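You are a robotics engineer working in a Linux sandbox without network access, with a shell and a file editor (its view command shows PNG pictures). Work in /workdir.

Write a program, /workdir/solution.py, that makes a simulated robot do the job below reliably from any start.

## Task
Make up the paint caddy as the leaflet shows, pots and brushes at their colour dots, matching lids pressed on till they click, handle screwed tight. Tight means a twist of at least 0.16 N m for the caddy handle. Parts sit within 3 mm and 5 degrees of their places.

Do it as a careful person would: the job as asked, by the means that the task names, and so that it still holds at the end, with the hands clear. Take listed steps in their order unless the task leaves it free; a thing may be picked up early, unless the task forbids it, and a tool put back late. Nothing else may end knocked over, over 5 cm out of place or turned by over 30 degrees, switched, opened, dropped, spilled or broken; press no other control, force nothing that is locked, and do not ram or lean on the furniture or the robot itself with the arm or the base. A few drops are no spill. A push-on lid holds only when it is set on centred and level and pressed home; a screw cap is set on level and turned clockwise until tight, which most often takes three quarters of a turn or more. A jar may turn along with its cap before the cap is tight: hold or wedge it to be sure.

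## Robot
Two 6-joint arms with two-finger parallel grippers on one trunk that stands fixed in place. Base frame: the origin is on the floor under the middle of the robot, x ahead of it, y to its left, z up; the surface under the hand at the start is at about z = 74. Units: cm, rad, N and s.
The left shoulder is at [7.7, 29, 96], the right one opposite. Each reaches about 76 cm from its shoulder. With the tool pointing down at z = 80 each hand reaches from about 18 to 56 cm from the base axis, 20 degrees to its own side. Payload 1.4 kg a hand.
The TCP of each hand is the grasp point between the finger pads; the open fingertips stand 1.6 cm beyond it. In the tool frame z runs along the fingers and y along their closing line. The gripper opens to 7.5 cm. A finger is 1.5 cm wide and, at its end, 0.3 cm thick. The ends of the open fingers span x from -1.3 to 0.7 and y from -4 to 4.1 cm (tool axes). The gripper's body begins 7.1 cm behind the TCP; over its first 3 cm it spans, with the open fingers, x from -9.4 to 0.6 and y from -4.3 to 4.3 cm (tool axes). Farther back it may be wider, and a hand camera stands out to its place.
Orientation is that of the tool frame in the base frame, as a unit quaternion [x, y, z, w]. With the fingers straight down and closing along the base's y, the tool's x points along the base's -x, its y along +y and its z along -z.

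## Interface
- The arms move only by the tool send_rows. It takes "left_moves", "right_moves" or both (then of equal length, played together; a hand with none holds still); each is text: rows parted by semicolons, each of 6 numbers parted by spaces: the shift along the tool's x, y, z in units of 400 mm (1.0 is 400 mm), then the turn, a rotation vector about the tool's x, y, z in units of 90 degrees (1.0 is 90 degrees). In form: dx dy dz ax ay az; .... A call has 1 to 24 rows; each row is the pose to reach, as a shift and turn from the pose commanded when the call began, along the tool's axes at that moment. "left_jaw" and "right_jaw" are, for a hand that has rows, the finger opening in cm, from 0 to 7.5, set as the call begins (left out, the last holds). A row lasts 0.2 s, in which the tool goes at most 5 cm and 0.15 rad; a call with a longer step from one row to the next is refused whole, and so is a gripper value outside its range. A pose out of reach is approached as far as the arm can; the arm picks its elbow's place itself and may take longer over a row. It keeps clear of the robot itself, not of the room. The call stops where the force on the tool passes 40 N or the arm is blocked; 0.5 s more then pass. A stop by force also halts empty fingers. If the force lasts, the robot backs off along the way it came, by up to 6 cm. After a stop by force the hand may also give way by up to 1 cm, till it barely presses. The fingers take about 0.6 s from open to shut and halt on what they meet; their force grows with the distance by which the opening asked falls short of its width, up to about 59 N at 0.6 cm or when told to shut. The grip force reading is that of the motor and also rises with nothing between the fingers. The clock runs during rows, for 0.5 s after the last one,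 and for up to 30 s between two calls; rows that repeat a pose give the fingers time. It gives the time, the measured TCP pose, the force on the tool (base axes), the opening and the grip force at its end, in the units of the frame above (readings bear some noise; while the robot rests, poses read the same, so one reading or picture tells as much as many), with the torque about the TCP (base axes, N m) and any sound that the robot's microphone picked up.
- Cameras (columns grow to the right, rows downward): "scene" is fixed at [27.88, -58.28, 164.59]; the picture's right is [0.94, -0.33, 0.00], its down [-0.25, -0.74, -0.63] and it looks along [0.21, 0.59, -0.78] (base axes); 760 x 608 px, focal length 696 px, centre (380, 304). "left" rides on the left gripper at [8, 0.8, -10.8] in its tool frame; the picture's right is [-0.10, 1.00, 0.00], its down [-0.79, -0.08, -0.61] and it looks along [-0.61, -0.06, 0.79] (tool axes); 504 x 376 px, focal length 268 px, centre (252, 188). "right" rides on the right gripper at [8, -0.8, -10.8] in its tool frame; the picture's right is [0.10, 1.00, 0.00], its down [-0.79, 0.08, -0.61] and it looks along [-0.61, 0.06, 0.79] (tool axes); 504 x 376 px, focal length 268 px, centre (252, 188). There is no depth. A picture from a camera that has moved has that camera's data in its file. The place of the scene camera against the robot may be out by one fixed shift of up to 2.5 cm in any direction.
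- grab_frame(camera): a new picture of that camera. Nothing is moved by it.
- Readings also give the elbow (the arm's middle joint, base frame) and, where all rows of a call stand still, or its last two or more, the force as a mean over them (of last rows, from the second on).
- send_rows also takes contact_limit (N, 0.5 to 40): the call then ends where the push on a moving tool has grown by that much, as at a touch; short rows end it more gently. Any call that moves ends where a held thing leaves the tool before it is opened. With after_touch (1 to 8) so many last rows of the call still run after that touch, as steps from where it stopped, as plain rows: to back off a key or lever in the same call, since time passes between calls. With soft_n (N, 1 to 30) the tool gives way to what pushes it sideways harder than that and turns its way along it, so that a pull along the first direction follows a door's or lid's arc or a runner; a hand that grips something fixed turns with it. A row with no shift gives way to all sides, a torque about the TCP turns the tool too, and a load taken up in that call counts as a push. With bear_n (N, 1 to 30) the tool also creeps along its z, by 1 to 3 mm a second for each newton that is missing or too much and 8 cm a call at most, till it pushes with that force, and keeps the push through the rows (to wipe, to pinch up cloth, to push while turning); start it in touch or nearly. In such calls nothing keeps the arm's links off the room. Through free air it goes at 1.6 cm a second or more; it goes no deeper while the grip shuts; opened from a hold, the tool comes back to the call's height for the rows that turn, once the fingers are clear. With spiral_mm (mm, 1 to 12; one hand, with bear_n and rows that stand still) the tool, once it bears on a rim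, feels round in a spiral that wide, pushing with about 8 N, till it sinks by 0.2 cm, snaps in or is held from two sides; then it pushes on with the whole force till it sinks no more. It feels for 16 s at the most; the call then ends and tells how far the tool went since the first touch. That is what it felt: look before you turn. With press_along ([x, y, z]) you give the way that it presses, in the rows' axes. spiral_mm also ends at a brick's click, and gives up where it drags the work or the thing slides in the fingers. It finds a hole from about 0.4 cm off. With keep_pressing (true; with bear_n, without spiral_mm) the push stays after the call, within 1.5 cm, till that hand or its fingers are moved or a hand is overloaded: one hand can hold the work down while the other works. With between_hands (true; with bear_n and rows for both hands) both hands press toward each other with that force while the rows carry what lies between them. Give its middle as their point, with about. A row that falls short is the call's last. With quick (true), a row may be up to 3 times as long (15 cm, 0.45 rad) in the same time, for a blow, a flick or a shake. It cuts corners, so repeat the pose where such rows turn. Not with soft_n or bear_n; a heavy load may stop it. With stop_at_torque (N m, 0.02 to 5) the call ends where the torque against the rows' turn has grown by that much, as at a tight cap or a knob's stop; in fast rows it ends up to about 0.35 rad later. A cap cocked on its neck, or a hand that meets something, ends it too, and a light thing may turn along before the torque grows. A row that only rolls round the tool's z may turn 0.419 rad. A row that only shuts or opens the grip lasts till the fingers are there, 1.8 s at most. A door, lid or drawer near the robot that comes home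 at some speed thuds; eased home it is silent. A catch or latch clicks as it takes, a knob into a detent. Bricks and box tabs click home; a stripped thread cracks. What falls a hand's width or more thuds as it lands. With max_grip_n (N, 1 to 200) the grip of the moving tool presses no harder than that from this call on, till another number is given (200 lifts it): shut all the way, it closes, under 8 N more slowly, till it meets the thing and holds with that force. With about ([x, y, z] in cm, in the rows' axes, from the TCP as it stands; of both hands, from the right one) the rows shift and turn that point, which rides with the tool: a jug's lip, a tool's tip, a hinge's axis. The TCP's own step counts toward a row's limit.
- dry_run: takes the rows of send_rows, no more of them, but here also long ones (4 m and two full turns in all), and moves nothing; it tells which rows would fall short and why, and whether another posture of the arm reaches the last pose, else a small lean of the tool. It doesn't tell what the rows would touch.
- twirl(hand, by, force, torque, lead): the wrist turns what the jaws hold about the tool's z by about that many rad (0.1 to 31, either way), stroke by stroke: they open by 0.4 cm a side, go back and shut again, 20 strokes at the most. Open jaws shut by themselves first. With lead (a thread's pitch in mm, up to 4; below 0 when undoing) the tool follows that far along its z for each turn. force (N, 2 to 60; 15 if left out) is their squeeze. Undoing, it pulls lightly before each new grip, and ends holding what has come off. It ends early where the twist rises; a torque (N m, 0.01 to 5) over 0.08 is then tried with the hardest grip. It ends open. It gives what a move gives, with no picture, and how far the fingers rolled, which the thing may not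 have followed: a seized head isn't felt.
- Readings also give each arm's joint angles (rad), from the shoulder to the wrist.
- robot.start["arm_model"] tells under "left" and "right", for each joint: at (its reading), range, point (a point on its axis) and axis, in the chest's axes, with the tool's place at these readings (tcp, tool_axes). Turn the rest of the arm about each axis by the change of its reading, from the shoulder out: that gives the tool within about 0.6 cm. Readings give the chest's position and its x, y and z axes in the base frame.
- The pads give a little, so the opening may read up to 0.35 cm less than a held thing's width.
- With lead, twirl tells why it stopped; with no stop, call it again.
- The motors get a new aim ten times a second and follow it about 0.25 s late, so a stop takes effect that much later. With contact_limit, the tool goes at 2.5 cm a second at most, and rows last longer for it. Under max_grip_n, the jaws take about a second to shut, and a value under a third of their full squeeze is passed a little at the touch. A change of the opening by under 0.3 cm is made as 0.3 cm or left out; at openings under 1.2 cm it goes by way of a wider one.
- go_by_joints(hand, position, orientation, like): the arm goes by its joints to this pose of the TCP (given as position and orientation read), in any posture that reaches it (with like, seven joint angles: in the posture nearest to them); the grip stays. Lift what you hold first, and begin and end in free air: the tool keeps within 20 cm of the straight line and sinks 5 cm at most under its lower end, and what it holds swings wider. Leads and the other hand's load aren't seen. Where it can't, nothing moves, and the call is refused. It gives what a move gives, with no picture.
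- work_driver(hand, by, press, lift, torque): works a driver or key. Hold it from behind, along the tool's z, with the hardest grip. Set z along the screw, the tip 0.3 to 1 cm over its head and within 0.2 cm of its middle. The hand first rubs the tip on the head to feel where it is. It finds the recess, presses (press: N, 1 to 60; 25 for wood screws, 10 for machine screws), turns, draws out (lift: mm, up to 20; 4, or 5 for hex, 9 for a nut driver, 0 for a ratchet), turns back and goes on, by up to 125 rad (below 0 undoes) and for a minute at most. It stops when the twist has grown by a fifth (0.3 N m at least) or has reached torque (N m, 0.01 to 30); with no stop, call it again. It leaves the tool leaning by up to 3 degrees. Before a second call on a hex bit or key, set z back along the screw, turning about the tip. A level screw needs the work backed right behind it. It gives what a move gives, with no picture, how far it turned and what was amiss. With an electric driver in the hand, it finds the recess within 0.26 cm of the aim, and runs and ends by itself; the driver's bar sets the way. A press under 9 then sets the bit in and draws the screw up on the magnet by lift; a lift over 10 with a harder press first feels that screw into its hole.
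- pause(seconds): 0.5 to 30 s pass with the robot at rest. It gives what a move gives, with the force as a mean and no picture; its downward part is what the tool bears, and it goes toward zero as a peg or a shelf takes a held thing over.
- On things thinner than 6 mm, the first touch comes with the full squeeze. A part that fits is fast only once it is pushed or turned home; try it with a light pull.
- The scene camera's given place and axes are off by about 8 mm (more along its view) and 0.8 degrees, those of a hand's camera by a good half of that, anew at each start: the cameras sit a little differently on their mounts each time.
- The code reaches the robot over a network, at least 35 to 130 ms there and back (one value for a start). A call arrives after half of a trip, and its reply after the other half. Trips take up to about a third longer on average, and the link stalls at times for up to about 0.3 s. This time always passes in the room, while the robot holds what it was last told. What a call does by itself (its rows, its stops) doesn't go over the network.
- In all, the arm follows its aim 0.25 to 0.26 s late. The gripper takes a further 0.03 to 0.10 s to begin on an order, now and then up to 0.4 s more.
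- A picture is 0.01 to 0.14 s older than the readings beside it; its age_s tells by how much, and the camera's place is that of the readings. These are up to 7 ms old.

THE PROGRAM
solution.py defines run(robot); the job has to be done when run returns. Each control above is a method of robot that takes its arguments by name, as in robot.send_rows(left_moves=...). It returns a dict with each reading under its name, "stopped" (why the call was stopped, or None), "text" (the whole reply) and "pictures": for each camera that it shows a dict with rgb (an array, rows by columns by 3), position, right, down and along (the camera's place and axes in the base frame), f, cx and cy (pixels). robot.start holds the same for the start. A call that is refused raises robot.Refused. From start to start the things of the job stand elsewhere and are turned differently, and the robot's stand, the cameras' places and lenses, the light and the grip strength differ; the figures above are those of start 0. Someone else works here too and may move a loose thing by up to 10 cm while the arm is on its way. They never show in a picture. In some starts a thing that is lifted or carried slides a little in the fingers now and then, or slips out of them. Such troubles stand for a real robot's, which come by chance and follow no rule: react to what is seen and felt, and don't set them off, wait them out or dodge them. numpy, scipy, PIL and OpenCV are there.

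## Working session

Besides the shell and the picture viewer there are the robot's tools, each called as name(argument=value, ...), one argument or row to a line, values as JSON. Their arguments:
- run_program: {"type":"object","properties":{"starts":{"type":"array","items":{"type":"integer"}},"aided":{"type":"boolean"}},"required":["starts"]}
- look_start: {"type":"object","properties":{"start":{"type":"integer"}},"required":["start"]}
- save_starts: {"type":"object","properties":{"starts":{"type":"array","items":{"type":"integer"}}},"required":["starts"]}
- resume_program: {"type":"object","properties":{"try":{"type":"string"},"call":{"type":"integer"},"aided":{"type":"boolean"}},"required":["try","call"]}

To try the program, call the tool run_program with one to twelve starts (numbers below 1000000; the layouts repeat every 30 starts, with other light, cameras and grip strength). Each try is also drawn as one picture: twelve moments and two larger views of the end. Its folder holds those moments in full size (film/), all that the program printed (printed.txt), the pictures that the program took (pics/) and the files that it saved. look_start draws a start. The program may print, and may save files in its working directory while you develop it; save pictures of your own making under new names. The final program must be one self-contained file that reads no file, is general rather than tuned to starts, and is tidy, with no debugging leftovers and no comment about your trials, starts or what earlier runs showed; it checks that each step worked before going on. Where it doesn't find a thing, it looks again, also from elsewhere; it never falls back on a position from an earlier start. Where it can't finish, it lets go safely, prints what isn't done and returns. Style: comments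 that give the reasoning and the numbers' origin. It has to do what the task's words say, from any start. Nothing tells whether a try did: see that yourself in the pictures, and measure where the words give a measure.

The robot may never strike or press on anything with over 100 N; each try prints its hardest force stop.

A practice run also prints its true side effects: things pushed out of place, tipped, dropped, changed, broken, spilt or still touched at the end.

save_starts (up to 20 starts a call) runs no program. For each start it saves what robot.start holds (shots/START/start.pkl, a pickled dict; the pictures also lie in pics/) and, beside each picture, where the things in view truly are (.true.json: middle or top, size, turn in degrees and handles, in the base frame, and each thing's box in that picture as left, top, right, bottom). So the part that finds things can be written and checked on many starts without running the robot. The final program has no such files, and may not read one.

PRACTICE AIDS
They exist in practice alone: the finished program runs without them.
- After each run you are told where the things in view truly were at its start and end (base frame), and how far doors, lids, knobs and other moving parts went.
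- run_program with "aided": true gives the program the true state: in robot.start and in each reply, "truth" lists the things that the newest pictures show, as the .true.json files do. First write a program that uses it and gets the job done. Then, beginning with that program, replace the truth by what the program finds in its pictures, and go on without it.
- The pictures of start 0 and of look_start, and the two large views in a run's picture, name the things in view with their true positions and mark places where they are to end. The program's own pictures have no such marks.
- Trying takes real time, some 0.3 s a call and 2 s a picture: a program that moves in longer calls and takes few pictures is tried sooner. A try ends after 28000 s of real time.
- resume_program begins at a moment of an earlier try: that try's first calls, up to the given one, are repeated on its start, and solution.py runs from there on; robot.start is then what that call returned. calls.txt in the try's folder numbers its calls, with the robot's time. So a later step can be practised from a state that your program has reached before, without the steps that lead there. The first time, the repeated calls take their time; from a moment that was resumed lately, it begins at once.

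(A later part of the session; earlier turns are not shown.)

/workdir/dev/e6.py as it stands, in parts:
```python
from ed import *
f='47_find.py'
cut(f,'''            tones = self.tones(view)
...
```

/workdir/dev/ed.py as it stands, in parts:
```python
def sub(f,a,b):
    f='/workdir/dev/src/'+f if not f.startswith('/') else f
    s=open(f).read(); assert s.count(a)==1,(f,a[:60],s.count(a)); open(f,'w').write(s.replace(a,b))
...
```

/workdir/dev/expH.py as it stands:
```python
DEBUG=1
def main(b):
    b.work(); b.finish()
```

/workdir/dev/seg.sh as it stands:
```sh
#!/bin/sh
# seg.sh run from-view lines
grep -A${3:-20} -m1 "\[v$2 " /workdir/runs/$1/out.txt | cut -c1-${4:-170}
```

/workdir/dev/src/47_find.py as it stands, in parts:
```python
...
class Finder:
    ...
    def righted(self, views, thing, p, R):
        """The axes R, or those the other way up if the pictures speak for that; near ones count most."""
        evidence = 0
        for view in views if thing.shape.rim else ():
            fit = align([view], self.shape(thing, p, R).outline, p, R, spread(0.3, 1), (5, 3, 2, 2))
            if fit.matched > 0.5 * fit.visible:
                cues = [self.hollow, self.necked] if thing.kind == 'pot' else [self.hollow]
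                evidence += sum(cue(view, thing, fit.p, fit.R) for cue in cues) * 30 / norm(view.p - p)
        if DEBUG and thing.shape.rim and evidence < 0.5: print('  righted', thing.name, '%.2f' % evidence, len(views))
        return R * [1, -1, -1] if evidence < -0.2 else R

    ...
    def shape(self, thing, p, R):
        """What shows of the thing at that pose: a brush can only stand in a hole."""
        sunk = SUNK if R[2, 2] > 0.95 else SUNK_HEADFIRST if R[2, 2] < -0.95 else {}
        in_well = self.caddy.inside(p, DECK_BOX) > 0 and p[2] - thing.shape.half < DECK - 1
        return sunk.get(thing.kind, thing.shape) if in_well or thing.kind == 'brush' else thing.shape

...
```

```bash
cd /workdir/runs; for s in 200 207; do echo "--- $s"; grep -n "righted\|black\|^the \|Trace\|Error" 032_start$s/out.txt | cut -c1-170; done; echo --- 230;  sed -n '/black pot plan/,/== black pot/p' 032_start230/out.txt | cut -c1-170; echo --- 267; grep -n "righted\|black\|^the \|Trace\|Error\|made up\|Not in" 032_start267/out.txt | cut -c1-170
```

```text
--- 200
3:  righted red pot -2.83 5
4:  righted red pot -0.59 5
7:  righted yellow pot 0.08 5
12:  righted blue pot 0.00 5
18:  righted black pot -0.26 5
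19:  righted black pot -0.95 5
20:  found black pot 0.96 [ 2.19 43.22 -2.42] [-0.11 -0.99  0.05]
21:  found black lid 0.96 [ -0.48 -33.41  -2.97] [ 0. -0.  1.]
22:  righted white pot -0.58 5
23:  righted white pot 0.02 5
26:  righted grey beaker -0.50 5
27:  righted grey beaker 0.00 5
28:  righted grey beaker -0.89 5
33:the caddy is not seen where it was
72:black pot plan 8.7 left 0.7 55 300 1 None
75:black pot plan 10.2 left 0.7 115 190 2 (array([36., 48., 76.]), array([0., 1., 0.]))
81:black pot plan 5.7 left 0.7 55 90 1 None
88:  [v46 c244]  in place? black pot 81 100 0.28 [-0.06  0.02  0.04] [-0.02  0.01  1.  ]
90:== black pot True
111:black lid plan 4.2 right 0.03 35 10 1 None
122:  [v58 c323]  in place? black lid 73 94 0.62 [ 0.2   0.12 -0.06] [-0.  0.  1.]
124:== black lid True
--- 207
3:  righted red pot -1.41 5
6:  righted yellow pot 0.00 5
9:  righted green pot -0.95 5
17:  righted black pot -0.02 5
18:  righted black pot -1.43 5
19:  righted black pot 0.00 5
20:  found black pot 0.92 [-1.66 44.15 -2.43] [ 0.01  1.   -0.06]
21:  found black lid 0.90 [ -0.51 -33.42  -2.91] [ 0. -0.  1.]
22:  righted white pot -0.57 5
23:  righted white pot 0.48 5
26:  righted grey beaker 0.00 5
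27:  righted grey beaker 0.00 5
28:  righted grey beaker 0.00 5
33:  righted red pot 0.00 1
73:black pot plan 9.8 left 0.7 110 110 2 (array([30., 21., 76.]), array([ 0.5 , -0.87,  0.  ]))
79:black pot plan 5.2 left 0.7 55 300 1 None
86:  [v47 c231]  in place? black pot 82 103 0.31 [-0.08  0.07  0.05] [-0.02  0.01  1.  ]
88:  righted black pot 0.21 1
89:== black pot True
110:black lid plan 4.2 right 0.03 35 0 1 None
121:  [v59 c315]  in place? black lid 67 93 0.60 [ 0.05  0.03 -0.12] [-0. -0.  1.]
123:== black lid True
--- 230
black pot plan 8.1 left 0.7 55 270 1 None
  [v42 c198]  confirm 0.73 [ 0.21  0.24 -0.43] [1.01 0.22 2.73]
  righted black pot -2.06 4
  at [0.04 0.05 0.64] gap 3.48 33.0
  [v43 c206]  held 63 70 [ 0.18  0.   -0.29] [ 0.2 -0.3 -0.3]
  [v44 c210]  held 66 71 [-0.   -0.    0.07] [-0.2  1.4  0.4]
  over [ 0.25 -0.01  0.27] [  0.  -10.3  -0.6]
  in [-0.08 -0.09 -1.67] [-0.3 -0.7 -0.1]
  [v45 c222]  in place? black pot 79 106 0.31 [-0.29  0.19  0.12] [-0.01  0.01  1.  ]
    TRUE [-0.1  0.1  0. ] tilt 180 yaw -4.0 [76.3, 80.5]
  righted black pot -1.25 1
  [v46 c225]  [v47 c228]  in place? black pot 116 142 0.61 [-0.04  0.05  0.06] [-0.04  0.01  1.  ]
    TRUE [-0.1  0.1  0. ] tilt 180 yaw -4.0 [76.3, 80.5]
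  righted black pot -1.61 2
the black pot is not seen in its place
  [v48 c233]  [v49 c236]  in place? black pot 111 142 0.61 [-0.04  0.04  0.06] [-0.04  0.    1.  ]
    TRUE [-0.1  0.1  0. ] tilt 180 yaw -4.0 [76.3, 80.5]
  righted black pot -1.59 2
search black pot
  [v50 c239]  [v51 c242]  righted black pot -1.52 2
  righted black pot 0.00 2
  righted black pot 0.00 1
  righted black pot 0.00 2
  found black pot 0.68 [-4.26 -6.36  0.06] [ 0. -0. -1.]
black pot plan 11.0 right -0.9 240 160 2 (array([ 27., -36.,  76.]), array([-0., -1.,  0.]))
  [v52 c246]  confirm 0.51 [-0.4  -0.17  0.07] [  0.25  -0.45 -11.57]
  righted black pot -2.57 3
  righted black pot 0.00 3
  righted black pot 0.00 3
  at [-0.05  0.19 -0.01] gap 3.5 33.2
  [v53 c254]  held 69 76 [-0.24 -0.01  0.37] [ 0.1  1.1 -0.2]
  [v54 c258]  held 76 76 [-0.02  0.02  0.02] [-0.  -0.6  0.1]
  down [-0.05 -0.12  0.11]
black pot plan 6.1 right 0.7 55 270 1 None
  [v55 c268]  confirm 0.88 [-0.21  0.43 -0.16] [-2.2  -1.5  -1.15]
  at [ 0.    0.04 -0.  ] gap 3.48 31.9
  [v56 c275]  held 71 71 [ 0.16  0.01 -0.19] [ 0.3  2.2 -0.1]
  [v57 c279]  held 70 71 [ 0.03  0.01 -0.04] [-0.1  0.1  0.1]
  over [ 0.24 -0.04  0.47] [ -0.1 -10.    0.3]
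  in [-0.15  0.12 -1.62] [ 0.1 -0.6  0.5]
  [v58 c291]  in place? black pot 77 101 0.25 [-0.03  0.03  0.03] [-0.02 -0.02  1.  ]
    TRUE [-0.   0.1  0. ] tilt 0 yaw 75.0 [76.3, 80.5]
  righted black pot 0.00 1
== black pot True
--- 267
3:  righted red pot -1.91 5
6:  righted yellow pot 0.00 5
11:  righted blue pot -0.07 5
17:  righted black pot 0.46 5
18:  righted black pot -0.52 5
19:  righted black pot 0.00 5
20:  found black pot 0.89 [-1.64 44.27 -2.55] [ 0.04 -1.   -0.01]
21:  found black lid 0.95 [ -0.5  -33.4   -2.96] [ 0. -0.  1.]
22:  righted white pot 0.00 5
25:  righted grey beaker 0.00 5
26:  righted grey beaker 0.00 5
35:the caddy is not seen where it was
71:black pot plan 8.5 left 0.7 60 240 1 None
73:  righted black pot -2.25 4
79:  [v43 c221]  in place? black pot 68 96 0.42 [-0.11  0.09  0.07] [-0.02  0.02  1.  ]
81:== black pot True clock 394
172:black lid plan 4.2 right 0.03 35 0 1 None
182:the black lid does not go over the neck of its pot
190:the black lid does not go over the neck of its pot
198:the black lid does not go over the neck of its pot
206:the black lid does not go over the neck of its pot
210:  [v83 c494]  [v84 c497]  in place? black pot 95 140 0.61 [0.06 0.08 0.06] [-0.04  0.01  1.  ]
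212:  righted black pot -1.51 2
213:search black pot
214:  [v85 c500]  [v86 c503]  righted black pot -1.41 2
215:  righted black pot 0.00 2
216:  righted black pot 0.00 2
217:  righted black pot 0.21 2
218:  found black pot 0.62 [-4.13 -6.3  -0.03] [ 0. -0. -1.]
219:black pot plan 10.4 right -0.9 240 150 2 (array([ 27., -12.,  76.]), array([0., 1., 0.]))
221:  righted black pot -2.33 3
222:  righted black pot 0.00 3
227:black pot plan 5.3 right 0.7 55 90 1 None
229:  found black pot 0.82 [-23.98 -24.36  -2.86] [-0.03  1.    0.03]
230:black pot plan 5.5 right 0.7 55 90 1 None
237:  [v94 c558]  in place? black pot 71 95 0.35 [ 0.07 -0.06  0.05] [-0.03 -0.01  1.  ]
239:  righted black pot 0.00 1
240:black lid plan 3.7 left 0.03 20 320 1 None
251:  [v98 c586]  in place? black lid 71 90 0.57 [ 0.14 -0.12 -0.04] [ 0.01 -0.01  1.  ]
253:== black lid True clock 1007
256:  righted grey beaker 0.00 4
257:  righted grey beaker 0.00 3
374:  in place? black lid 162 212 0.64 [ 0.09 -0.05 -0.01] [ 0.01 -0.02  1.  ]
389:The caddy is made up.
```

```bash
cd /workdir/dev; python - <<'E'
from ed import *
sub('47_find.py',"if DEBUG and thing.shape.rim and evidence < 0.5: print","if DEBUG and thing.shape.rim and evidence < -0.1: print")
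E
./build.sh aid.py expH.py; cat sumy.py
```

```text
2377 ../solution.py
import sys,glob,re
for d in sorted(glob.glob('/workdir/runs/'+sys.argv[1])):
    print('#',d.split('/')[-1]); mark=''; prev=None; n=0; out=[]
    for l in open(d+'/out.txt'):
        m=re.findall(r'\[v\d+ c\d+\]',l)
        if m: mark=m[-1]
        s=re.sub(r'\s*\[v\d+ c\d+\]','',l).rstrip()
        if s.startswith('==') and 'True' in s: out.append('.'); continue
        if not s or s.startswith('dots') or ' plan ' in s: continue
        if s[0]!=' ' or 'caddy shift' in s and float(s.split()[2])>.8 or 'rival' in s or ('review' in s and float(s.split()[-1])<.25) or 'tight' in s or s.startswith('  File'):
            if s==prev: out.append('"'); continue
            prev=s; out.append('\n '+mark+' '+re.sub(r'\s+',' ',s)[:130]+' ')
    print(''.join(out)[:int(sys.argv[2]) if len(sys.argv)>2 else 2500])
```

run_program(
  starts=[210,211,212,213,214,215,216,217,218,219],
  aided=true,
)

```text
start 210: the program ran to its end; ended at 1690 s after 975 calls; force stops 0; side effects: none; picture: runs/033_start210/film.png
truly, at the start (base frame, cm): white paint pot middle [50.2, 37.4, 77.0], turned -49.0 degrees; yellow paint pot middle [33.0, 27.7, 76.1], turned -119.0 degrees; red paint pot middle [46.6, 51.7, 77.0], turned 37.0 degrees; blue paint pot middle [55.9, 28.6, 77.0], turned -81.0 degrees; green paint pot middle [27.5, 39.2, 76.1], turned -1.0 degrees; black paint pot middle [53.5, 48.0, 77.0], turned 158.0 degrees; orange paintbrush middle [61.2, -16.0, 83.3], turned -90.0 degrees; purple paintbrush middle [61.2, -12.0, 83.3], turned -90.0 degrees; teal paintbrush middle [61.2, -20.0, 83.3], turned -90.0 degrees; rinse beaker middle [68.0, -13.8, 78.2], turned 75.0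 degrees; white pot lid middle [42.9, -23.3, 75.2], turned -19.0 degrees; red pot lid middle [49.8, -34.0, 75.4], turned -170.0 degrees; blue pot lid middle [54.2, -28.0, 75.4], turned -90.0 degrees; green pot lid middle [33.1, -15.9, 74.5], turned -22.0 degrees; caddy handle middle [63.2, 32.1, 76.2], turned -22.0 degrees
truly, at the end (base frame, cm): white paint pot middle [59.0, 19.8, 78.4], turned -64.0 degrees; yellow paint pot middle [59.0, 13.3, 78.4], turned -78.0 degrees; red paint pot middle [58.9, 7.0, 78.4], turned -11.0 degrees; blue paint pot middle [50.5, 19.8, 78.4], turned -91.0 degrees; green paint pot middle [50.6, 13.3, 78.4], turned -79.0 degrees; black paint pot middle [50.6, 7.1, 78.4], turned 101.0 degrees; orange paintbrush middle [60.0, 2.4, 84.0], turned -60.0 degrees; purple paintbrush middle [60.0, -0.4, 84.0], turned -46.0 degrees; teal paintbrush middle [60.0, -3.2, 84.0], turned 145.0 degrees; rinse beaker middle [51.2, -0.6, 79.6], turned 143.0 degrees; white pot lid middle [59.0, 19.8, 80.5], turned 15.0 degrees; yellow pot lid middle [59.0, 13.3, 80.5], turned -60.0 degrees; red pot lid middle [58.9, 7.0, 80.5], turned -125.0 degrees; blue pot lid middle [50.5, 19.8, 80.5], turned -47.0 degrees; green pot lid middle [50.6, 13.3, 80.5], turned 15.0 degrees; black pot lid middle [50.6, 7.1, 80.5], turned -63.0 degrees

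start 211: the program ran to its end; ended at 1284 s after 760 calls; force stops 0; side effects: none; picture: runs/033_start211/film.png
truly, at the start (base frame, cm): white paint pot middle [53.1, 41.7, 77.0], turned 168.0 degrees; yellow paint pot middle [46.3, 28.1, 77.0], turned 164.0 degrees; red paint pot middle [45.6, 47.7, 77.0], turned -40.0 degrees; blue paint pot middle [55.1, 31.6, 77.0], turned 44.0 degrees; green paint pot middle [31.3, 25.7, 76.1], turned 99.0 degrees; black paint pot middle [53.0, 52.0, 77.0], turned 146.0 degrees; orange paintbrush middle [61.2, -16.0, 83.3], turned -90.0 degrees; purple paintbrush middle [61.2, -12.0, 83.3], turned -90.0 degrees; teal paintbrush middle [61.2, -20.0, 83.3], turned -90.0 degrees; rinse beaker middle [71.2, -28.3, 78.2], turned 152.0 degrees; white pot lid middle [31.9, -11.4, 74.5], turned -32.0 degrees; yellow pot lid middle [54.2, -12.0, 75.4], turned -90.0 degrees; red pot lid middle [44.4, -34.5, 75.2], turned 100.0 degrees; blue pot lid middle [48.3, -26.9, 75.4], turned 100.0 degrees; green pot lid middle [37.7, 1.4, 74.5], turned -97.0 degrees; black pot lid middle [55.3, -21.4, 75.4], turned 164.0 degrees
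truly, at the end (base frame, cm): white paint pot middle [59.0, 19.8, 78.4], turned 141.0 degrees; yellow paint pot middle [59.0, 13.3, 78.4], turned 148.0 degrees; red paint pot middle [58.8, 7.0, 78.4], turned -90.0 degrees; blue paint pot middle [50.6, 19.9, 78.4], turned 26.0 degrees; green paint pot middle [50.6, 13.3, 78.4], turned 104.0 degrees; black paint pot middle [50.6, 7.1, 78.4], turned 88.0 degrees; orange paintbrush middle [60.0, 2.4, 84.0], turned -49.0 degrees; purple paintbrush middle [60.0, -0.4, 84.0], turned -45.0 degrees; teal paintbrush middle [60.0, -3.3, 84.0], turned -27.0 degrees; rinse beaker middle [51.3, -0.7, 79.6], turned 179.0 degrees; white pot lid middle [59.0, 19.8, 80.5], turned 8.0 degrees; yellow pot lid middle [59.0, 13.3, 80.5], turned -65.0 degrees; red pot lid middle [58.8, 7.0, 80.5], turned -129.0 degrees; blue pot lid middle [50.6, 19.9, 80.5], turned 145.0 degrees; green pot lid middle [50.6, 13.3, 80.5], turned -79.0 degrees; black pot lid middle [50.6, 7.1, 80.5], turned -176.0 degrees

start 212: the program ran to its end; ended at 1333 s after 788 calls; force stops 0; side effects: none; picture: runs/033_start212/film.png
truly, at the start (base frame, cm): white paint pot middle [52.6, 32.8, 77.0], turned -62.0 degrees; yellow paint pot middle [39.7, 26.3, 75.8], turned 86.0 degrees; red paint pot middle [37.3, 43.0, 76.1], turned -47.0 degrees; blue paint pot middle [52.8, 22.4, 77.0], turned 42.0 degrees; green paint pot middle [31.0, 30.5, 76.1], turned 64.0 degrees; black paint pot middle [54.5, 44.1, 77.0], turned 163.0 degrees; orange paintbrush middle [61.2, -21.0, 83.3], turned -90.0 degrees; purple paintbrush middle [61.2, -17.0, 83.3], turned -90.0 degrees; teal paintbrush middle [61.2, -25.0, 83.3], turned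 -90.0 degrees; rinse beaker middle [68.7, -35.7, 78.2], turned 119.0 degrees; white pot lid middle [28.6, -16.1, 74.5], turned 142.0 degrees; yellow pot lid middle [53.7, -19.2, 75.4], turned 153.0 degrees; red pot lid middle [40.8, -31.0, 74.5], turned 74.0 degrees; blue pot lid middle [54.3, -35.9, 75.4], turned 93.0 degrees; green pot lid middle [39.4, -18.4, 74.5], turned 41.0 degrees; black pot lid middle [48.3, -26.9, 75.4], turned -144.0 degrees
truly, at the end (base frame, cm): white paint pot middle [59.0, 14.8, 78.4], turned -90.0 degrees; yellow paint pot middle [59.0, 8.5, 78.4], turned 141.0 degrees; red paint pot middle [58.9, 2.0, 78.4], turned -103.0 degrees; blue paint pot middle [50.6, 14.9, 78.4], turned 33.0 degrees; green paint pot middle [50.6, 8.4, 78.4], turned 70.0 degrees; black paint pot middle [50.6, 2.1, 78.4], turned 115.0 degrees; orange paintbrush middle [60.0, -2.5, 84.0], turned -52.0 degrees; purple paintbrush middle [60.0, -5.4, 84.0], turned -27.0 degrees; teal paintbrush middle [60.0, -8.2, 84.0], turned -10.0 degrees; rinse beaker middle [51.1, -5.6, 79.6], turned 159.0 degrees; white pot lid middle [59.0, 14.8, 80.5], turned -179.0 degrees; yellow pot lid middle [59.0, 8.5, 80.5], turned 155.0 degrees; red pot lid middle [58.9, 2.0, 80.5], turned 105.0 degrees; blue pot lid middle [50.6, 14.9, 80.5], turned 157.0 degrees; green pot lid middle [50.6, 8.4, 80.5], turned 72.0 degrees; black pot lid middle [50.6, 2.1, 80.5], turned -113.0 degrees

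start 213: the program ran to its end; ended at 1507 s after 878 calls; force stops 0; side effects: none; picture: runs/033_start213/film.png
truly, at the start (base frame, cm): white paint pot middle [50.7, 36.5, 77.0], turned -5.0 degrees; yellow paint pot middle [39.5, 26.5, 75.8], turned -86.0 degrees; red paint pot middle [36.0, 46.9, 76.1], turned 99.0 degrees; blue paint pot middle [51.2, 30.6, 77.0], turned 21.0 degrees; green paint pot middle [42.0, 36.9, 76.5], turned -125.0 degrees; black paint pot middle [54.0, 44.7, 77.0], turned 111.0 degrees; orange paintbrush middle [61.2, -16.0, 83.3], turned -90.0 degrees; purple paintbrush middle [61.2, -12.0, 83.3], turned -90.0 degrees; teal paintbrush middle [61.2, -20.0, 83.3], turned -90.0 degrees; rinse beaker middle [66.9, -13.8, 78.2], turned -12.0 degrees; white pot lid middle [35.7, -8.0, 74.5], turned 128.0 degrees; yellow pot lid middle [54.2, -12.0, 75.4], turned -90.0 degrees; red pot lid middle [27.9, -24.9, 74.5], turned -93.0 degrees; blue pot lid middle [53.4, -32.7, 75.4], turned -49.0 degrees; green pot lid middle [43.0, -14.1, 75.2], turned 33.0 degrees; black pot lid middle [50.7, -19.1, 75.4], turned 119.0 degrees
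truly, at the end (base frame, cm): white paint pot middle [58.9, 19.8, 78.4], turned -72.0 degrees; yellow paint pot middle [58.9, 13.4, 78.4], turned 9.0 degrees; red paint pot middle [58.9, 7.0, 78.4], turned 53.0 degrees; blue paint pot middle [50.5, 19.8, 78.4], turned 11.0 degrees; green paint pot middle [50.5, 13.5, 78.4], turned -168.0 degrees; black paint pot middle [50.6, 7.1, 78.4], turned 60.0 degrees; orange paintbrush middle [60.1, 2.5, 84.0], turned -60.0 degrees; purple paintbrush middle [60.1, -0.3, 84.0], turned -30.0 degrees; teal paintbrush middle [60.0, -3.1, 84.0], turned -17.0 degrees; rinse beaker middle [51.1, -0.6, 79.6], turned 39.0 degrees; white pot lid middle [58.9, 19.8, 80.5], turned 170.0 degrees; yellow pot lid middle [58.9, 13.4, 80.5], turned -61.0 degrees; red pot lid middle [58.9, 7.0, 80.5], turned -42.0 degrees; blue pot lid middle [50.5, 19.8, 80.5], turned 4.0 degrees; green pot lid middle [50.5, 13.5, 80.5], turned 41.0 degrees; black pot lid middle [50.6, 7.1, 80.5], turned 146.0 degrees

start 214: the program ran to its end; ended at 1430 s after 851 calls; force stops 0; side effects: none; picture: runs/033_start214/film.png
truly, at the start (base frame, cm): yellow paint pot middle [44.7, 21.9, 77.0], turned -151.0 degrees; red paint pot middle [48.3, 40.4, 77.0], turned 38.0 degrees; blue paint pot middle [54.7, 20.0, 77.0], turned -90.0 degrees; green paint pot middle [35.4, 25.0, 76.1], turned -23.0 degrees; black paint pot middle [54.9, 47.7, 75.8], turned 176.0 degrees; orange paintbrush middle [61.2, -26.0, 83.3], turned -90.0 degrees; purple paintbrush middle [61.2, -22.0, 83.3], turned -90.0 degrees; teal paintbrush middle [61.2, -30.0, 83.3], turned -90.0 degrees; rinse beaker middle [66.3, -36.4, 78.2], turned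 -135.0 degrees; white pot lid middle [46.3, -26.8, 75.4], turned -164.0 degrees; yellow pot lid middle [53.9, -23.7, 75.4], turned -82.0 degrees; red pot lid middle [34.6, -41.7, 74.5], turned 72.0 degrees; blue pot lid middle [54.2, -38.0, 75.4], turned -90.0 degrees; green pot lid middle [35.0, -4.4, 74.5], turned -74.0 degrees; black pot lid middle [52.9, -30.7, 75.4], turned 8.0 degrees; caddy handle middle [61.9, 32.9, 76.2], turned 129.0 degrees
truly, at the end (base frame, cm): white paint pot middle [59.0, 9.9, 78.4], turned 78.0 degrees; yellow paint pot middle [59.0, 3.5, 78.4], turned -161.0 degrees; red paint pot middle [59.0, -2.9, 78.4], turned -12.0 degrees; blue paint pot middle [50.6, 9.9, 78.4], turned -102.0 degrees; green paint pot middle [50.6, 3.4, 78.4], turned -53.0 degrees; black paint pot middle [50.6, -2.9, 78.4], turned 100.0 degrees; orange paintbrush middle [60.1, -7.6, 84.0], turned -53.0 degrees; purple paintbrush middle [60.0, -10.4, 84.0], turned -14.0 degrees; teal paintbrush middle [60.0, -13.1, 84.0], turned -8.0 degrees; rinse beaker middle [51.2, -10.6, 79.6], turned -145.0 degrees; white pot lid middle [59.0, 9.9, 80.5], turned -137.0 degrees; yellow pot lid middle [59.0, 3.5, 80.5], turned -56.0 degrees; red pot lid middle [59.0, -2.9, 80.5], turned 137.0 degrees; blue pot lid middle [50.6, 9.9, 80.5], turned -38.0 degrees; green pot lid middle [50.6, 3.4, 80.5], turned -61.0 degrees; black pot lid middle [50.6, -2.9, 80.5], turned 41.0 degrees

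start 215: the program ran to its end; ended at 1578 s after 916 calls; force stops 0; side effects: none; picture: runs/033_start215/film.png
truly, at the start (base frame, cm): white paint pot middle [54.5, 30.5, 77.0], turned -17.0 degrees; yellow paint pot middle [46.7, 25.0, 77.0], turned -90.0 degrees; red paint pot middle [46.0, 52.3, 75.8], turned -2.0 degrees; blue paint pot middle [52.5, 23.5, 77.0], turned 139.0 degrees; green paint pot middle [45.5, 38.4, 77.0], turned -134.0 degrees; black paint pot middle [55.0, 43.7, 77.0], turned 92.0 degrees; orange paintbrush middle [61.2, -21.0, 83.3], turned -90.0 degrees; purple paintbrush middle [61.2, -17.0, 83.3], turned -90.0 degrees; teal paintbrush middle [61.2, -25.0, 83.3], turned -90.0 degrees; rinse beaker middle [66.3, -26.9, 78.2], turned -10.0 degrees; white pot lid middle [46.6, -21.5, 75.4], turned -75.0 degrees; yellow pot lid middle [48.9, -15.1, 75.4], turned 154.0 degrees; red pot lid middle [35.0, -24.5, 74.5], turned -87.0 degrees; blue pot lid middle [50.6, -33.2, 75.4], turned -17.0 degrees; green pot lid middle [37.0, -5.5, 74.5], turned -105.0 degrees; black pot lid middle [54.2, -25.0, 75.4], turned -90.0 degrees
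truly, at the end (base frame, cm): white paint pot middle [59.0, 14.7, 78.4], turned -37.0 degrees; yellow paint pot middle [58.8, 8.3, 78.4], turned -101.0 degrees; red paint pot middle [59.0, 1.9, 78.4], turned 35.0 degrees; blue paint pot middle [50.6, 14.9, 78.4], turned 123.0 degrees; green paint pot middle [50.6, 8.4, 78.4], turned -163.0 degrees; black paint pot middle [50.5, 2.1, 78.4], turned 46.0 degrees; orange paintbrush middle [60.0, -2.6, 84.0], turned -48.0 degrees; purple paintbrush middle [60.0, -5.4, 84.0], turned -21.0 degrees; teal paintbrush middle [60.0, -8.2, 84.0], turned -11.0 degrees; rinse beaker middle [51.1, -5.5, 79.6], turned -142.0 degrees; white pot lid middle [59.0, 14.7, 80.5], turned -32.0 degrees; yellow pot lid middle [58.8, 8.3, 80.5], turned 175.0 degrees; red pot lid middle [59.0, 1.9, 80.5], turned -58.0 degrees; blue pot lid middle [50.6, 14.9, 80.5], turned 35.0 degrees; green pot lid middle [50.6, 8.4, 80.5], turned -88.0 degrees; black pot lid middle [50.5, 2.1, 80.5], turned -63.0 degrees

start 216: the program ran to its end; ended at 1401 s after 808 calls; force stops 0; side effects: none; picture: runs/033_start216/film.png
truly, at the start (base frame, cm): white paint pot middle [54.7, 38.0, 77.0], turned -90.0 degrees; yellow paint pot middle [45.4, 30.9, 77.0], turned 8.0 degrees; red paint pot middle [36.2, 43.1, 76.1], turned 65.0 degrees; blue paint pot middle [55.2, 27.8, 77.0], turned -63.0 degrees; green paint pot middle [49.0, 38.3, 77.0], turned -178.0 degrees; black paint pot middle [52.0, 51.6, 77.0], turned 138.0 degrees; orange paintbrush middle [61.2, -16.0, 83.3], turned -90.0 degrees; purple paintbrush middle [61.2, -12.0, 83.3], turned -90.0 degrees; teal paintbrush middle [61.2, -20.0, 83.3], turned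 -90.0 degrees; rinse beaker middle [68.3, -28.6, 78.2], turned 147.0 degrees; white pot lid middle [32.3, -10.2, 74.5], turned 121.0 degrees; yellow pot lid middle [55.2, -9.1, 75.4], turned 21.0 degrees; red pot lid middle [43.3, -28.9, 75.3], turned 84.0 degrees; blue pot lid middle [53.4, -26.2, 75.4], turned -137.0 degrees; green pot lid middle [46.7, -12.0, 75.4], turned -90.0 degrees; black pot lid middle [55.5, -18.8, 75.4], turned 19.0 degrees
truly, at the end (base frame, cm): white paint pot middle [58.9, 19.9, 78.4], turned -100.0 degrees; yellow paint pot middle [58.7, 13.5, 78.4], turned -14.0 degrees; red paint pot middle [58.9, 7.1, 78.4], turned 9.0 degrees; blue paint pot middle [50.3, 19.9, 78.4], turned -65.0 degrees; green paint pot middle [50.5, 13.5, 78.4], turned 153.0 degrees; black paint pot middle [50.5, 7.1, 78.4], turned 87.0 degrees; orange paintbrush middle [59.9, 2.6, 84.0], turned -51.0 degrees; purple paintbrush middle [59.9, -0.3, 84.0], turned -33.0 degrees; teal paintbrush middle [59.9, -3.1, 84.0], turned -32.0 degrees; rinse beaker middle [51.2, -0.5, 79.6], turned -180.0 degrees; white pot lid middle [58.9, 19.9, 80.5], turned 170.0 degrees; yellow pot lid middle [58.7, 13.5, 80.5], turned 36.0 degrees; red pot lid middle [58.9, 7.1, 80.5], turned 132.0 degrees; blue pot lid middle [50.3, 19.9, 80.5], turned -85.0 degrees; green pot lid middle [50.5, 13.5, 80.5], turned -64.0 degrees; black pot lid middle [50.5, 7.1, 80.5], turned 53.0 degrees

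start 217: the program ran to its end; ended at 1382 s after 799 calls; force stops 0; side effects: none; picture: runs/033_start217/film.png
truly, at the start (base frame, cm): white paint pot middle [52.9, 45.3, 77.0], turned -124.0 degrees; yellow paint pot middle [41.9, 31.8, 76.5], turned -73.0 degrees; red paint pot middle [32.6, 46.1, 76.1], turned -52.0 degrees; blue paint pot middle [54.7, 35.0, 77.0], turned -90.0 degrees; green paint pot middle [32.8, 38.8, 76.1], turned -95.0 degrees; black paint pot middle [52.4, 56.8, 77.0], turned 86.0 degrees; orange paintbrush middle [61.2, -11.0, 83.3], turned -90.0 degrees; purple paintbrush middle [61.2, -7.0, 83.3], turned -90.0 degrees; teal paintbrush middle [61.2, -15.0, 83.3], turned -90.0 degrees; rinse beaker middle [68.7, -21.0, 78.2], turned -30.0 degrees; white pot lid middle [33.7, -14.8, 74.5], turned -113.0 degrees; yellow pot lid middle [54.8, -5.6, 75.4], turned -125.0 degrees; red pot lid middle [45.2, -26.9, 75.4], turned 110.0 degrees; blue pot lid middle [53.3, -25.3, 75.4], turned -93.0 degrees; green pot lid middle [39.2, 8.5, 74.5], turned 99.0 degrees; black pot lid middle [52.8, -18.4, 75.4], turned 65.0 degrees
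truly, at the end (base frame, cm): white paint pot middle [59.0, 24.7, 78.4], turned -140.0 degrees; yellow paint pot middle [58.9, 18.3, 78.4], turned -89.0 degrees; red paint pot middle [58.9, 12.0, 78.4], turned -88.0 degrees; blue paint pot middle [50.6, 24.7, 78.4], turned -95.0 degrees; green paint pot middle [50.6, 18.3, 78.4], turned -139.0 degrees; black paint pot middle [50.6, 12.1, 78.4], turned 34.0 degrees; orange paintbrush middle [60.0, 7.4, 84.0], turned -49.0 degrees; purple paintbrush middle [60.0, 4.6, 84.0], turned -40.0 degrees; teal paintbrush middle [60.0, 1.8, 84.0], turned -30.0 degrees; rinse beaker middle [51.1, 4.3, 79.6], turned -17.0 degrees; white pot lid middle [59.0, 24.7, 80.5], turned -37.0 degrees; yellow pot lid middle [58.9, 18.3, 80.5], turned -119.0 degrees; red pot lid middle [58.9, 12.0, 80.5], turned 145.0 degrees; blue pot lid middle [50.6, 24.7, 80.5], turned -16.0 degrees; green pot lid middle [50.6, 18.3, 80.5], turned 121.0 degrees; black pot lid middle [50.6, 12.1, 80.5], turned 95.0 degrees

start 218: the program ran to its end; ended at 1354 s after 777 calls; force stops 0; side effects: none; picture: runs/033_start218/film.png
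truly, at the start (base frame, cm): white paint pot middle [52.2, 38.7, 77.0], turned 24.0 degrees; yellow paint pot middle [38.3, 28.6, 76.1], turned 147.0 degrees; red paint pot middle [33.6, 49.2, 76.1], turned 145.0 degrees; blue paint pot middle [51.7, 30.3, 77.0], turned -122.0 degrees; green paint pot middle [39.1, 41.4, 75.8], turned 84.0 degrees; black paint pot middle [48.7, 48.7, 77.0], turned 79.0 degrees; orange paintbrush middle [61.2, -16.0, 83.3], turned -90.0 degrees; purple paintbrush middle [61.2, -12.0, 83.3], turned -90.0 degrees; teal paintbrush middle [61.2, -20.0, 83.3], turned -90.0 degrees; rinse beaker middle [69.3, -26.3, 78.2], turned -84.0 degrees; white pot lid middle [32.0, -9.4, 74.5], turned -41.0 degrees; yellow pot lid middle [54.2, -12.0, 75.4], turned -90.0 degrees; red pot lid middle [35.6, -25.2, 74.5], turned 98.0 degrees; blue pot lid middle [54.2, -28.0, 75.4], turned -90.0 degrees; green pot lid middle [46.7, -12.0, 75.4], turned -90.0 degrees; black pot lid middle [54.2, -20.0, 75.4], turned -90.0 degrees
truly, at the end (base frame, cm): white paint pot middle [59.0, 19.7, 78.4], turned 7.0 degrees; yellow paint pot middle [59.0, 13.3, 78.4], turned 128.0 degrees; red paint pot middle [58.9, 7.0, 78.4], turned 87.0 degrees; blue paint pot middle [50.5, 19.7, 78.4], turned -130.0 degrees; green paint pot middle [50.6, 13.3, 78.4], turned 125.0 degrees; black paint pot middle [50.6, 7.0, 78.4], turned 18.0 degrees; orange paintbrush middle [60.1, 2.4, 84.0], turned -48.0 degrees; purple paintbrush middle [60.0, -0.5, 84.0], turned -30.0 degrees; teal paintbrush middle [60.0, -3.3, 84.0], turned -19.0 degrees; rinse beaker middle [51.3, -0.7, 79.6], turned -73.0 degrees; white pot lid middle [59.0, 19.7, 80.5], turned 8.0 degrees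; yellow pot lid middle [59.0, 13.3, 80.5], turned -59.0 degrees; red pot lid middle [58.9, 7.0, 80.5], turned 131.0 degrees; blue pot lid middle [50.5, 19.7, 80.5], turned -45.0 degrees; green pot lid middle [50.6, 13.3, 80.5], turned -62.0 degrees; black pot lid middle [50.6, 7.0, 80.5], turned -57.0 degrees

start 219: the program ran to its end; ended at 1385 s after 761 calls; force stops 0; side effects: none; picture: runs/033_start219/film.png
truly, at the start (base frame, cm): white paint pot middle [54.7, 38.0, 77.0], turned -90.0 degrees; yellow paint pot middle [46.6, 27.5, 77.0], turned 159.0 degrees; red paint pot middle [49.2, 51.6, 77.0], turned -21.0 degrees; blue paint pot middle [54.7, 30.0, 77.0], turned -90.0 degrees; green paint pot middle [31.0, 41.2, 76.1], turned 83.0 degrees; black paint pot middle [54.7, 46.0, 77.0], turned -90.0 degrees; orange paintbrush middle [61.2, -16.0, 83.3], turned -90.0 degrees; purple paintbrush middle [61.2, -12.0, 83.3], turned -90.0 degrees; teal paintbrush middle [61.2, -20.0, 83.3], turned -90.0 degrees; rinse beaker middle [69.9, -19.2, 78.2], turned -52.0 degrees; white pot lid middle [43.1, -22.9, 75.3], turned -61.0 degrees; yellow pot lid middle [51.9, -10.9, 75.4], turned 163.0 degrees; red pot lid middle [28.7, -27.8, 74.5], turned 30.0 degrees; blue pot lid middle [54.2, -28.0, 75.4], turned -90.0 degrees; green pot lid middle [27.7, 4.2, 74.5], turned -48.0 degrees; black pot lid middle [49.7, -17.8, 75.4], turned 15.0 degrees
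truly, at the end (base frame, cm): white paint pot middle [59.0, 19.8, 78.4], turned -108.0 degrees; yellow paint pot middle [59.0, 13.3, 78.4], turned 146.0 degrees; red paint pot middle [59.0, 6.9, 78.4], turned -75.0 degrees; blue paint pot middle [50.5, 19.7, 78.4], turned -104.0 degrees; green paint pot middle [50.6, 13.3, 78.4], turned 35.0 degrees; black paint pot middle [50.6, 7.1, 78.4], turned -140.0 degrees; orange paintbrush middle [60.0, 2.4, 84.0], turned -76.0 degrees; purple paintbrush middle [60.0, -0.4, 84.0], turned -45.0 degrees; teal paintbrush middle [59.9, -3.2, 84.0], turned -41.0 degrees; rinse beaker middle [51.1, -0.6, 79.6], turned -64.0 degrees; white pot lid middle [59.0, 19.8, 80.5], turned -22.0 degrees; yellow pot lid middle [59.0, 13.3, 80.5], turned 167.0 degrees; red pot lid middle [59.0, 6.9, 80.5], turned 63.0 degrees; blue pot lid middle [50.5, 19.7, 80.5], turned -55.0 degrees; green pot lid middle [50.6, 13.3, 80.5], turned -16.0 degrees; black pot lid middle [50.6, 7.1, 80.5], turned 39.0 degrees
```

```bash
cd /workdir/dev; python sumy.py '033*' 1500; grep -h "TRUE" ../runs/033*/out.txt | awk '{for(i=1;i<=NF;i++) if($i=="tilt") print $(i+1)}' | sort -n | uniq -c
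```

```text
# 033_start210
...............
 [v106 c617] the teal brush is not seen in its place 
 [v108 c625] search teal brush .
 [v130 c760]  tight 1465.0 [0.02 0.03 0.1 0.07 0.04 0.03 0.08 0.09 0.19 0.22 0.29 0.3 ] 0.07 .
 [v135 c974] The caddy is made up. 
# 033_start211
................
 [v100 c580]  tight 1455.0 [0.01 0.03 0. 0.04 0.01 0.01 0. 0.16 0.2 0.27 0.32 0.35] 0.1 .
 [v105 c759] The caddy is made up. 
# 033_start212
................
 [v107 c619]  tight 1475.0 [0.06 0.06 0.01 0.05 0.01 0. 0.01 0.01 0.08 0.26 0.3 0.35] 0.09 .
 [v112 c787] The caddy is made up. 
# 033_start213
..........
 [v69 c392] the green lid does not go over the neck of its pot 
 [v71 c406] the green lid did not click ......
 [v116 c709]  tight 1455.0 [-0.01 0.02 0.03 0.06 0. 0.02 0.03 -0.02 0.28 0.27 0.26 0.25] 0.12 .
 [v121 c877] The caddy is made up. 
# 033_start214
...
 [v40 c181] the left arm was stopped: stopped in row 10 (left hand): the arm was blocked; the commanded pose is now the measured one 
 [v41 c195] the left arm was stopped: stopped in row 4 (left hand): the arm was blocked; the commanded pose is now the measured one .............
 [v111 c664]  tight 1460.0 [0. 0.04 0.05 0.03 0.05 0.04 0.06 0.13 0.17 0.25 0.29 0.28] 0.09 .
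 [v116 c849] The caddy is made up. 
# 033_start215
............
 [v76 c444] no clear way for the right arm "....
 [v116 c702]  tight 1450.0 [ 0.02 0.03 0.07 0. 0. 0.04 -0.01 0.14 0.18 0.32 0.29 0.57] 0.1 .
 [v121 c915] The caddy is made up. 
# 033_start216
......
 [v50 c251] the white lid does not go over the neck of its pot ..........
 [v106 c620]  tight 1445.0 [ 0.01 0.03 0.01 -0.03 0.06 -0.01 0.03 0.2 0.24 0.19 0.25 0.3 ] 0.1 .
 [v111 c807] The caddy is made up. 
# 033_start217
................
 [v109 c631]  tight 1450.0 [ 0.04 0.01 0.02 0.01 0.06 0.04 -0.01 0.01 0.18 0.25 0.3 0.29] 0.09 .
 [v114 c798] The caddy is made up. 
# 033_start218
................
 [v106 c606]  tight 1465.0 [0.04 0.05 0.03 0. 0.08 0.01 0.2 0.16 0.28 0.24 0.24 0.27] 0.08 .
 [v111 c776] The caddy is made up. 
# 033_start219
................
 [v103 c593]  tight 1450.0 [-0.01 -0.01 0.01 0.04 0. 0. 0.01 0.05 0.01 0.28 0.25 0.43] 0.1 .
 [v108 c759] The caddy is made up. 
    275 0
     18 1
      8 2
      1 4
      3 105
```

```bash
cd /workdir/dev; sed -n '/teal brush plan/,/== teal/p' ../runs/033_start210/out.txt | cut -c1-190 | head -60; echo; ./seg.sh 033_start214 38 26 200; echo; ./seg.sh 033_start215 75 22 190; grep -B1 "tilt 4 " ../runs/033*/out.txt | cut -c1-200
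```

```text
teal brush plan 4.6 right 0.0 60 10 1 None
  [v95 c553]  confirm 0.96 [-0.25 -0.13 -0.01] [ 0.05  0.02 -0.82]
  at [0.04 0.07 0.21] gap 0.81 46.7
  [v96 c561]  held 56 56 [ 0.05 -0.01 -0.09] [-0.1  0.4  0.2]
  [v97 c564]  held 53 54 [ 0.19 -0.   -0.06] [-0.1  1.6  0.1]
  [v98 c568]  [v99 c571]  watched 2 113 123 0.76 [-0.01  0.49 -1.  ] [ 1.39 -0.54  0.01] [array([ 14., -20.,  -5.]), array([ 26.,  -7., -10.])] mid [-0.09  0.39  8.63]
    TRUE [-0.2  0.4  9.8] tilt 1 yaw -17.0 [79.8, 96.6]
  over [ 0.04 -0.02  0.41] [ 0.09  0.44 -0.12]
  in [-0.01  0.35 -0.63] [ 2. -1.  3.]
  in [-0.2   0.76 -1.21] [-4. -1.  0.]
  [v100 c581]  [v101 c584]  watched 2 114 128 0.76 [-0.02 -0.08 -0.06] [0.36 0.35 0.01] [array([ 14., -20.,  -3.]), array([26., -7., -8.])] mid [-0.14  0.16 10.11]
    TRUE [-0.1  0.2 11.3] tilt 0 yaw -15.0 [81.3, 98.1]
  over [-0.07 -0.06  0.42] [-0.15  0.16 -0.01]
  in [-0.08  0.29 -0.48] [ 1. -0.  3.]
  in [-0.29  0.66 -1.25] [-7. -1.  0.]
  [v102 c595]  [v103 c598]  watched 2 112 139 0.79 [-0.03  0.06 -0.68] [-0.16  0.12 -0.02] [array([ 14., -20.,  -4.]), array([29., -0., -6.])] mid [-0.06  0.23  9.67]
    TRUE [-0.   0.1 11.5] tilt 1 yaw -15.0 [81.5, 98.3]
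  over [ 0.21 -0.03  0.78] [-0.24 -0.21  0.22]
  in [ 0.1   0.05 -0.43] [1. 0. 3.]
  in [-0.09  0.37 -1.55] [-0. -1. -1.]
  in [-0.04  0.63 -2.09] [ 4. -2.  6.]
  in [ 0.64  0.5  -2.21] [3. 0. 9.]
  [v104 c609]  in place? teal brush 24 59 0.01 [-0.02  0.09  0.15] [0.   0.07 1.  ]
    TRUE [ 9.6 -0.7 -1.5] tilt 105 yaw 90.0 [74.2, 79.5]
  [v105 c614]  [v106 c617]  in place? teal brush 59 132 0.00 [-0.46  0.05  0.69] [-0.01 -0.    1.  ]
    TRUE [ 9.6 -0.7 -1.5] tilt 105 yaw 90.0 [74.2, 79.5]
the teal brush is not seen in its place
  [v107 c622]  [v108 c625]  in place? teal brush 56 128 0.00 [-0.36  0.01 -0.12] [-0.05  0.01  1.  ]
    TRUE [ 9.6 -0.7 -1.5] tilt 105 yaw 90.0 [74.2, 79.5]
search teal brush
  [v109 c628]  [v110 c631]  found teal brush 0.90 [ 15.08 -17.32  -1.58] [ 0.96  0.01 -0.26]
teal brush plan 15.0 right -5.5 135 30 2 (array([27., -3., 74.]), array([0., 1., 0.]))
  [v111 c634]  confirm 0.63 [-0.02 -0.08  0.31] [ 0.35 -2.36 -1.19]
  at [0.31 0.17 0.48] gap 0.79 47.2
  [v112 c643]  held 13 15 [ 0.25 -0.08 -0.01] [0.5 1.  0.4]
  [v113 c650]  held 17 17 [ 0.17 -0.05 -0.15] [0.1 0.6 0.1]
  down [-0.07  0.13 -0.  ]
teal brush plan 6.5 right 0.0 60 90 1 None
  [v114 c659]  confirm 0.92 [ 0.02  0.16 -0.08] [2.55 0.15 0.69]
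  at [0.13 0.11 0.13] gap 0.79 46.0
  [v115 c669]  held 58 58 [ 0.06  0.01 -0.32] [-0.1  1.5  0.2]
  [v116 c673]  held 56 56 [-0.08 -0.02 -0.44] [-0.1  2.   0.2]
  [v117 c677]  [v118 c680]  watched 2 83 83 0.70 [ 0.19  0.35 -0.13] [ 0.99 -1.43  0.  ] [array([ 12., -21.,  -4.]), array([ 25., -12.,  -8.])] mid [0.12 0.54 9.84]
    TRUE [0.1 0.5 9.7] tilt 1 yaw 145.0 [79.7, 96.6]
  over [ 0.06 -0.04  0.55] [-0.23  0.07 -0.39]
  in [ 0.07  0.09 -0.22] [ 2. -0.  3.]
  in [-0.02 -0.05 -1.03] [-0.  1.  2.]
  in [ 0.02  0.01 -2.26] [2. 1. 4.]
  in [ 0.01  0.03 -2.85] [-1. -1.  6.]
  [v119 c695]  in place? teal brush 60 61 0.66 [-0.08 -0.08  0.3 ] [ 0. -0.  1.]
    TRUE [-0.   0.   5.6] tilt 0 yaw 145.0 [75.6, 92.4]
== teal brush True clock 1190

  [v38 c171]  confirm 0.90 [-0.14 -0.09  0.06] [-0.51  0.73 -0.32]
  at [ 0.01 -0.06  0.11] gap 3.48 31.9
  [v39 c178]  held 73 74 [ 0.06 -0.01 -0.02] [-0.2 -0.   0. ]
  [v40 c181]  held 74 75 [-0.   -0.    0.01] [-0.2 -0.2 -0. ]
  down [-0.27 -0.14  0.08]
black pot plan 5.7 left 0.7 55 60 1 None
the left arm was stopped: stopped in row 10 (left hand): the arm was blocked; the commanded pose is now the measured one
black pot plan 6.5 left 0.7 55 60 1 None
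  [v41 c195]  confirm 0.84 [ 0.16 -0.24  0.01] [-1.09  0.66 -0.5 ]
the left arm was stopped: stopped in row 4 (left hand): the arm was blocked; the commanded pose is now the measured one
black pot plan 7.7 left 0.7 60 60 1 None
  [v42 c202]  confirm 0.85 [0.   0.04 0.05] [-0.9  -1.22  0.05]
  at [0.03 0.01 0.02] gap 3.46 31.3
  [v43 c209]  held 72 72 [ 0.09 -0.01  0.04] [ 0.2 -0.1  0.2]
  [v44 c213]  held 72 72 [ 0.   -0.   -0.01] [0.1 0.1 0.1]
  over [ 0.29 -0.04  0.5 ] [ -0.3 -10.1  -0.5]
  in [-0.22 -0.02 -2.  ] [-0.7 -0.  -0.2]
  [v45 c225]  in place? black pot 76 79 0.36 [-0.11  0.07  0.04] [-0.02  0.02  1.  ]
    TRUE [-0.1  0.   0. ] tilt 0 yaw 101.0 [76.3, 80.5]
== black pot True clock 380
green pot plan 3.5 left 0.7 20 350 1 None
  [v46 c228]  confirm 0.50 [ 0.12 -0.03 -0.15] [ 0.29  0.59 -5.51]
  at [-0.02 -0.04 -0.06] gap 3.48 32.5
  [v47 c236]  held 72 81 [ 0.1  -0.02 -0.15] [-0.1  1.   0. ]
  [v48 c239]  held 78 81 [ 0.02  0.01 -0.05] [ 0.  -0.1 -0.1]
  over [ 0.29 -0.07  0.71] [ -0.6 -10.   -0.1]
  in [-0.2   0.01 -1.66] [-0.1  0.1  0. ]

  [v75 c435]  confirm 0.87 [ 0.05  0.05 -0.19] [ 0.79 -0.56 -2.56]
  at [-0.2   0.01  0.35] gap 4.86 35.7
  [v76 c444]  held 67 70 [-0.13  0.05  1.24] [ 0.3  6.6 -0.3]
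no clear way for the right arm
  [v77 c450]  held 69 71 [-0.06  0.03 -0.11] [-0.3 -2.3 -0.5]
no clear way for the right arm
  [v78 c456]  held 71 71 [-0.03  0.02 -0.11] [-0.2 -1.8 -0.3]
  [v79 c461]  held 69 71 [0.04 0.02 0.12] [-0.1  2.  -0.3]
  down [ 0.23  0.22 -0.55]
grey beaker plan 4.0 left 1.9 45 290 1 None
  [v80 c473]  confirm 0.74 [ 0.34  1.01 -0.04] [ 0.36 -0.1  -3.41]
grey beaker plan 4.0 left 1.9 45 290 1 None
  [v81 c476]  confirm 0.79 [0.05 0.   0.01] [ 0.06 -0.06 -4.03]
  at [0.06 0.04 0.13] gap 4.79 36.1
  [v82 c483]  held 73 75 [-0.14 -0.03 -0.11] [0.3 0.8 0.2]
  [v83 c486]  held 73 92 [0.61 0.   0.32] [ 0.3 -0.5  0.3]
  over [ 0.28 -0.08  0.46] [  0.1 -10.   -0.2]
    [ 0.04  0.14 -0.6 ] [ 0.1 -9.6 -0.1]
    [ 0.01  0.11 -0.91] [  0.1 -10.2  -0.1]
    [-0.05  0.04 -1.99] [-0.3 -0.5 -0. ]
  in [-0.05  0.04 -1.99] [-0.3 -0.5 -0. ]
  [v84 c497]  in place? grey beaker 82 115 0.57 [-0.29  0.21  0.15] [ 0.01 -0.02  1.  ]
    TRUE [-0.1  0.1  1.2] tilt 0 yaw -142.0 [76.3, 82.9]
../runs/033_start211/out.txt-  [v91 c528]  [v92 c531]  watched 2 104 114 0.76 [-0.13 -0.33 -0.3 ] [-3.74  1.46 -0.01] [array([ 13., -22.,  -4.]), array([ 25., -12.,  -8.])] mid [-0.02 -0.38  9.74]
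../runs/033_start211/out.txt:    TRUE [-0.  -0.4 10.3] tilt 4 yaw -31.0 [80.3, 97.1]
```

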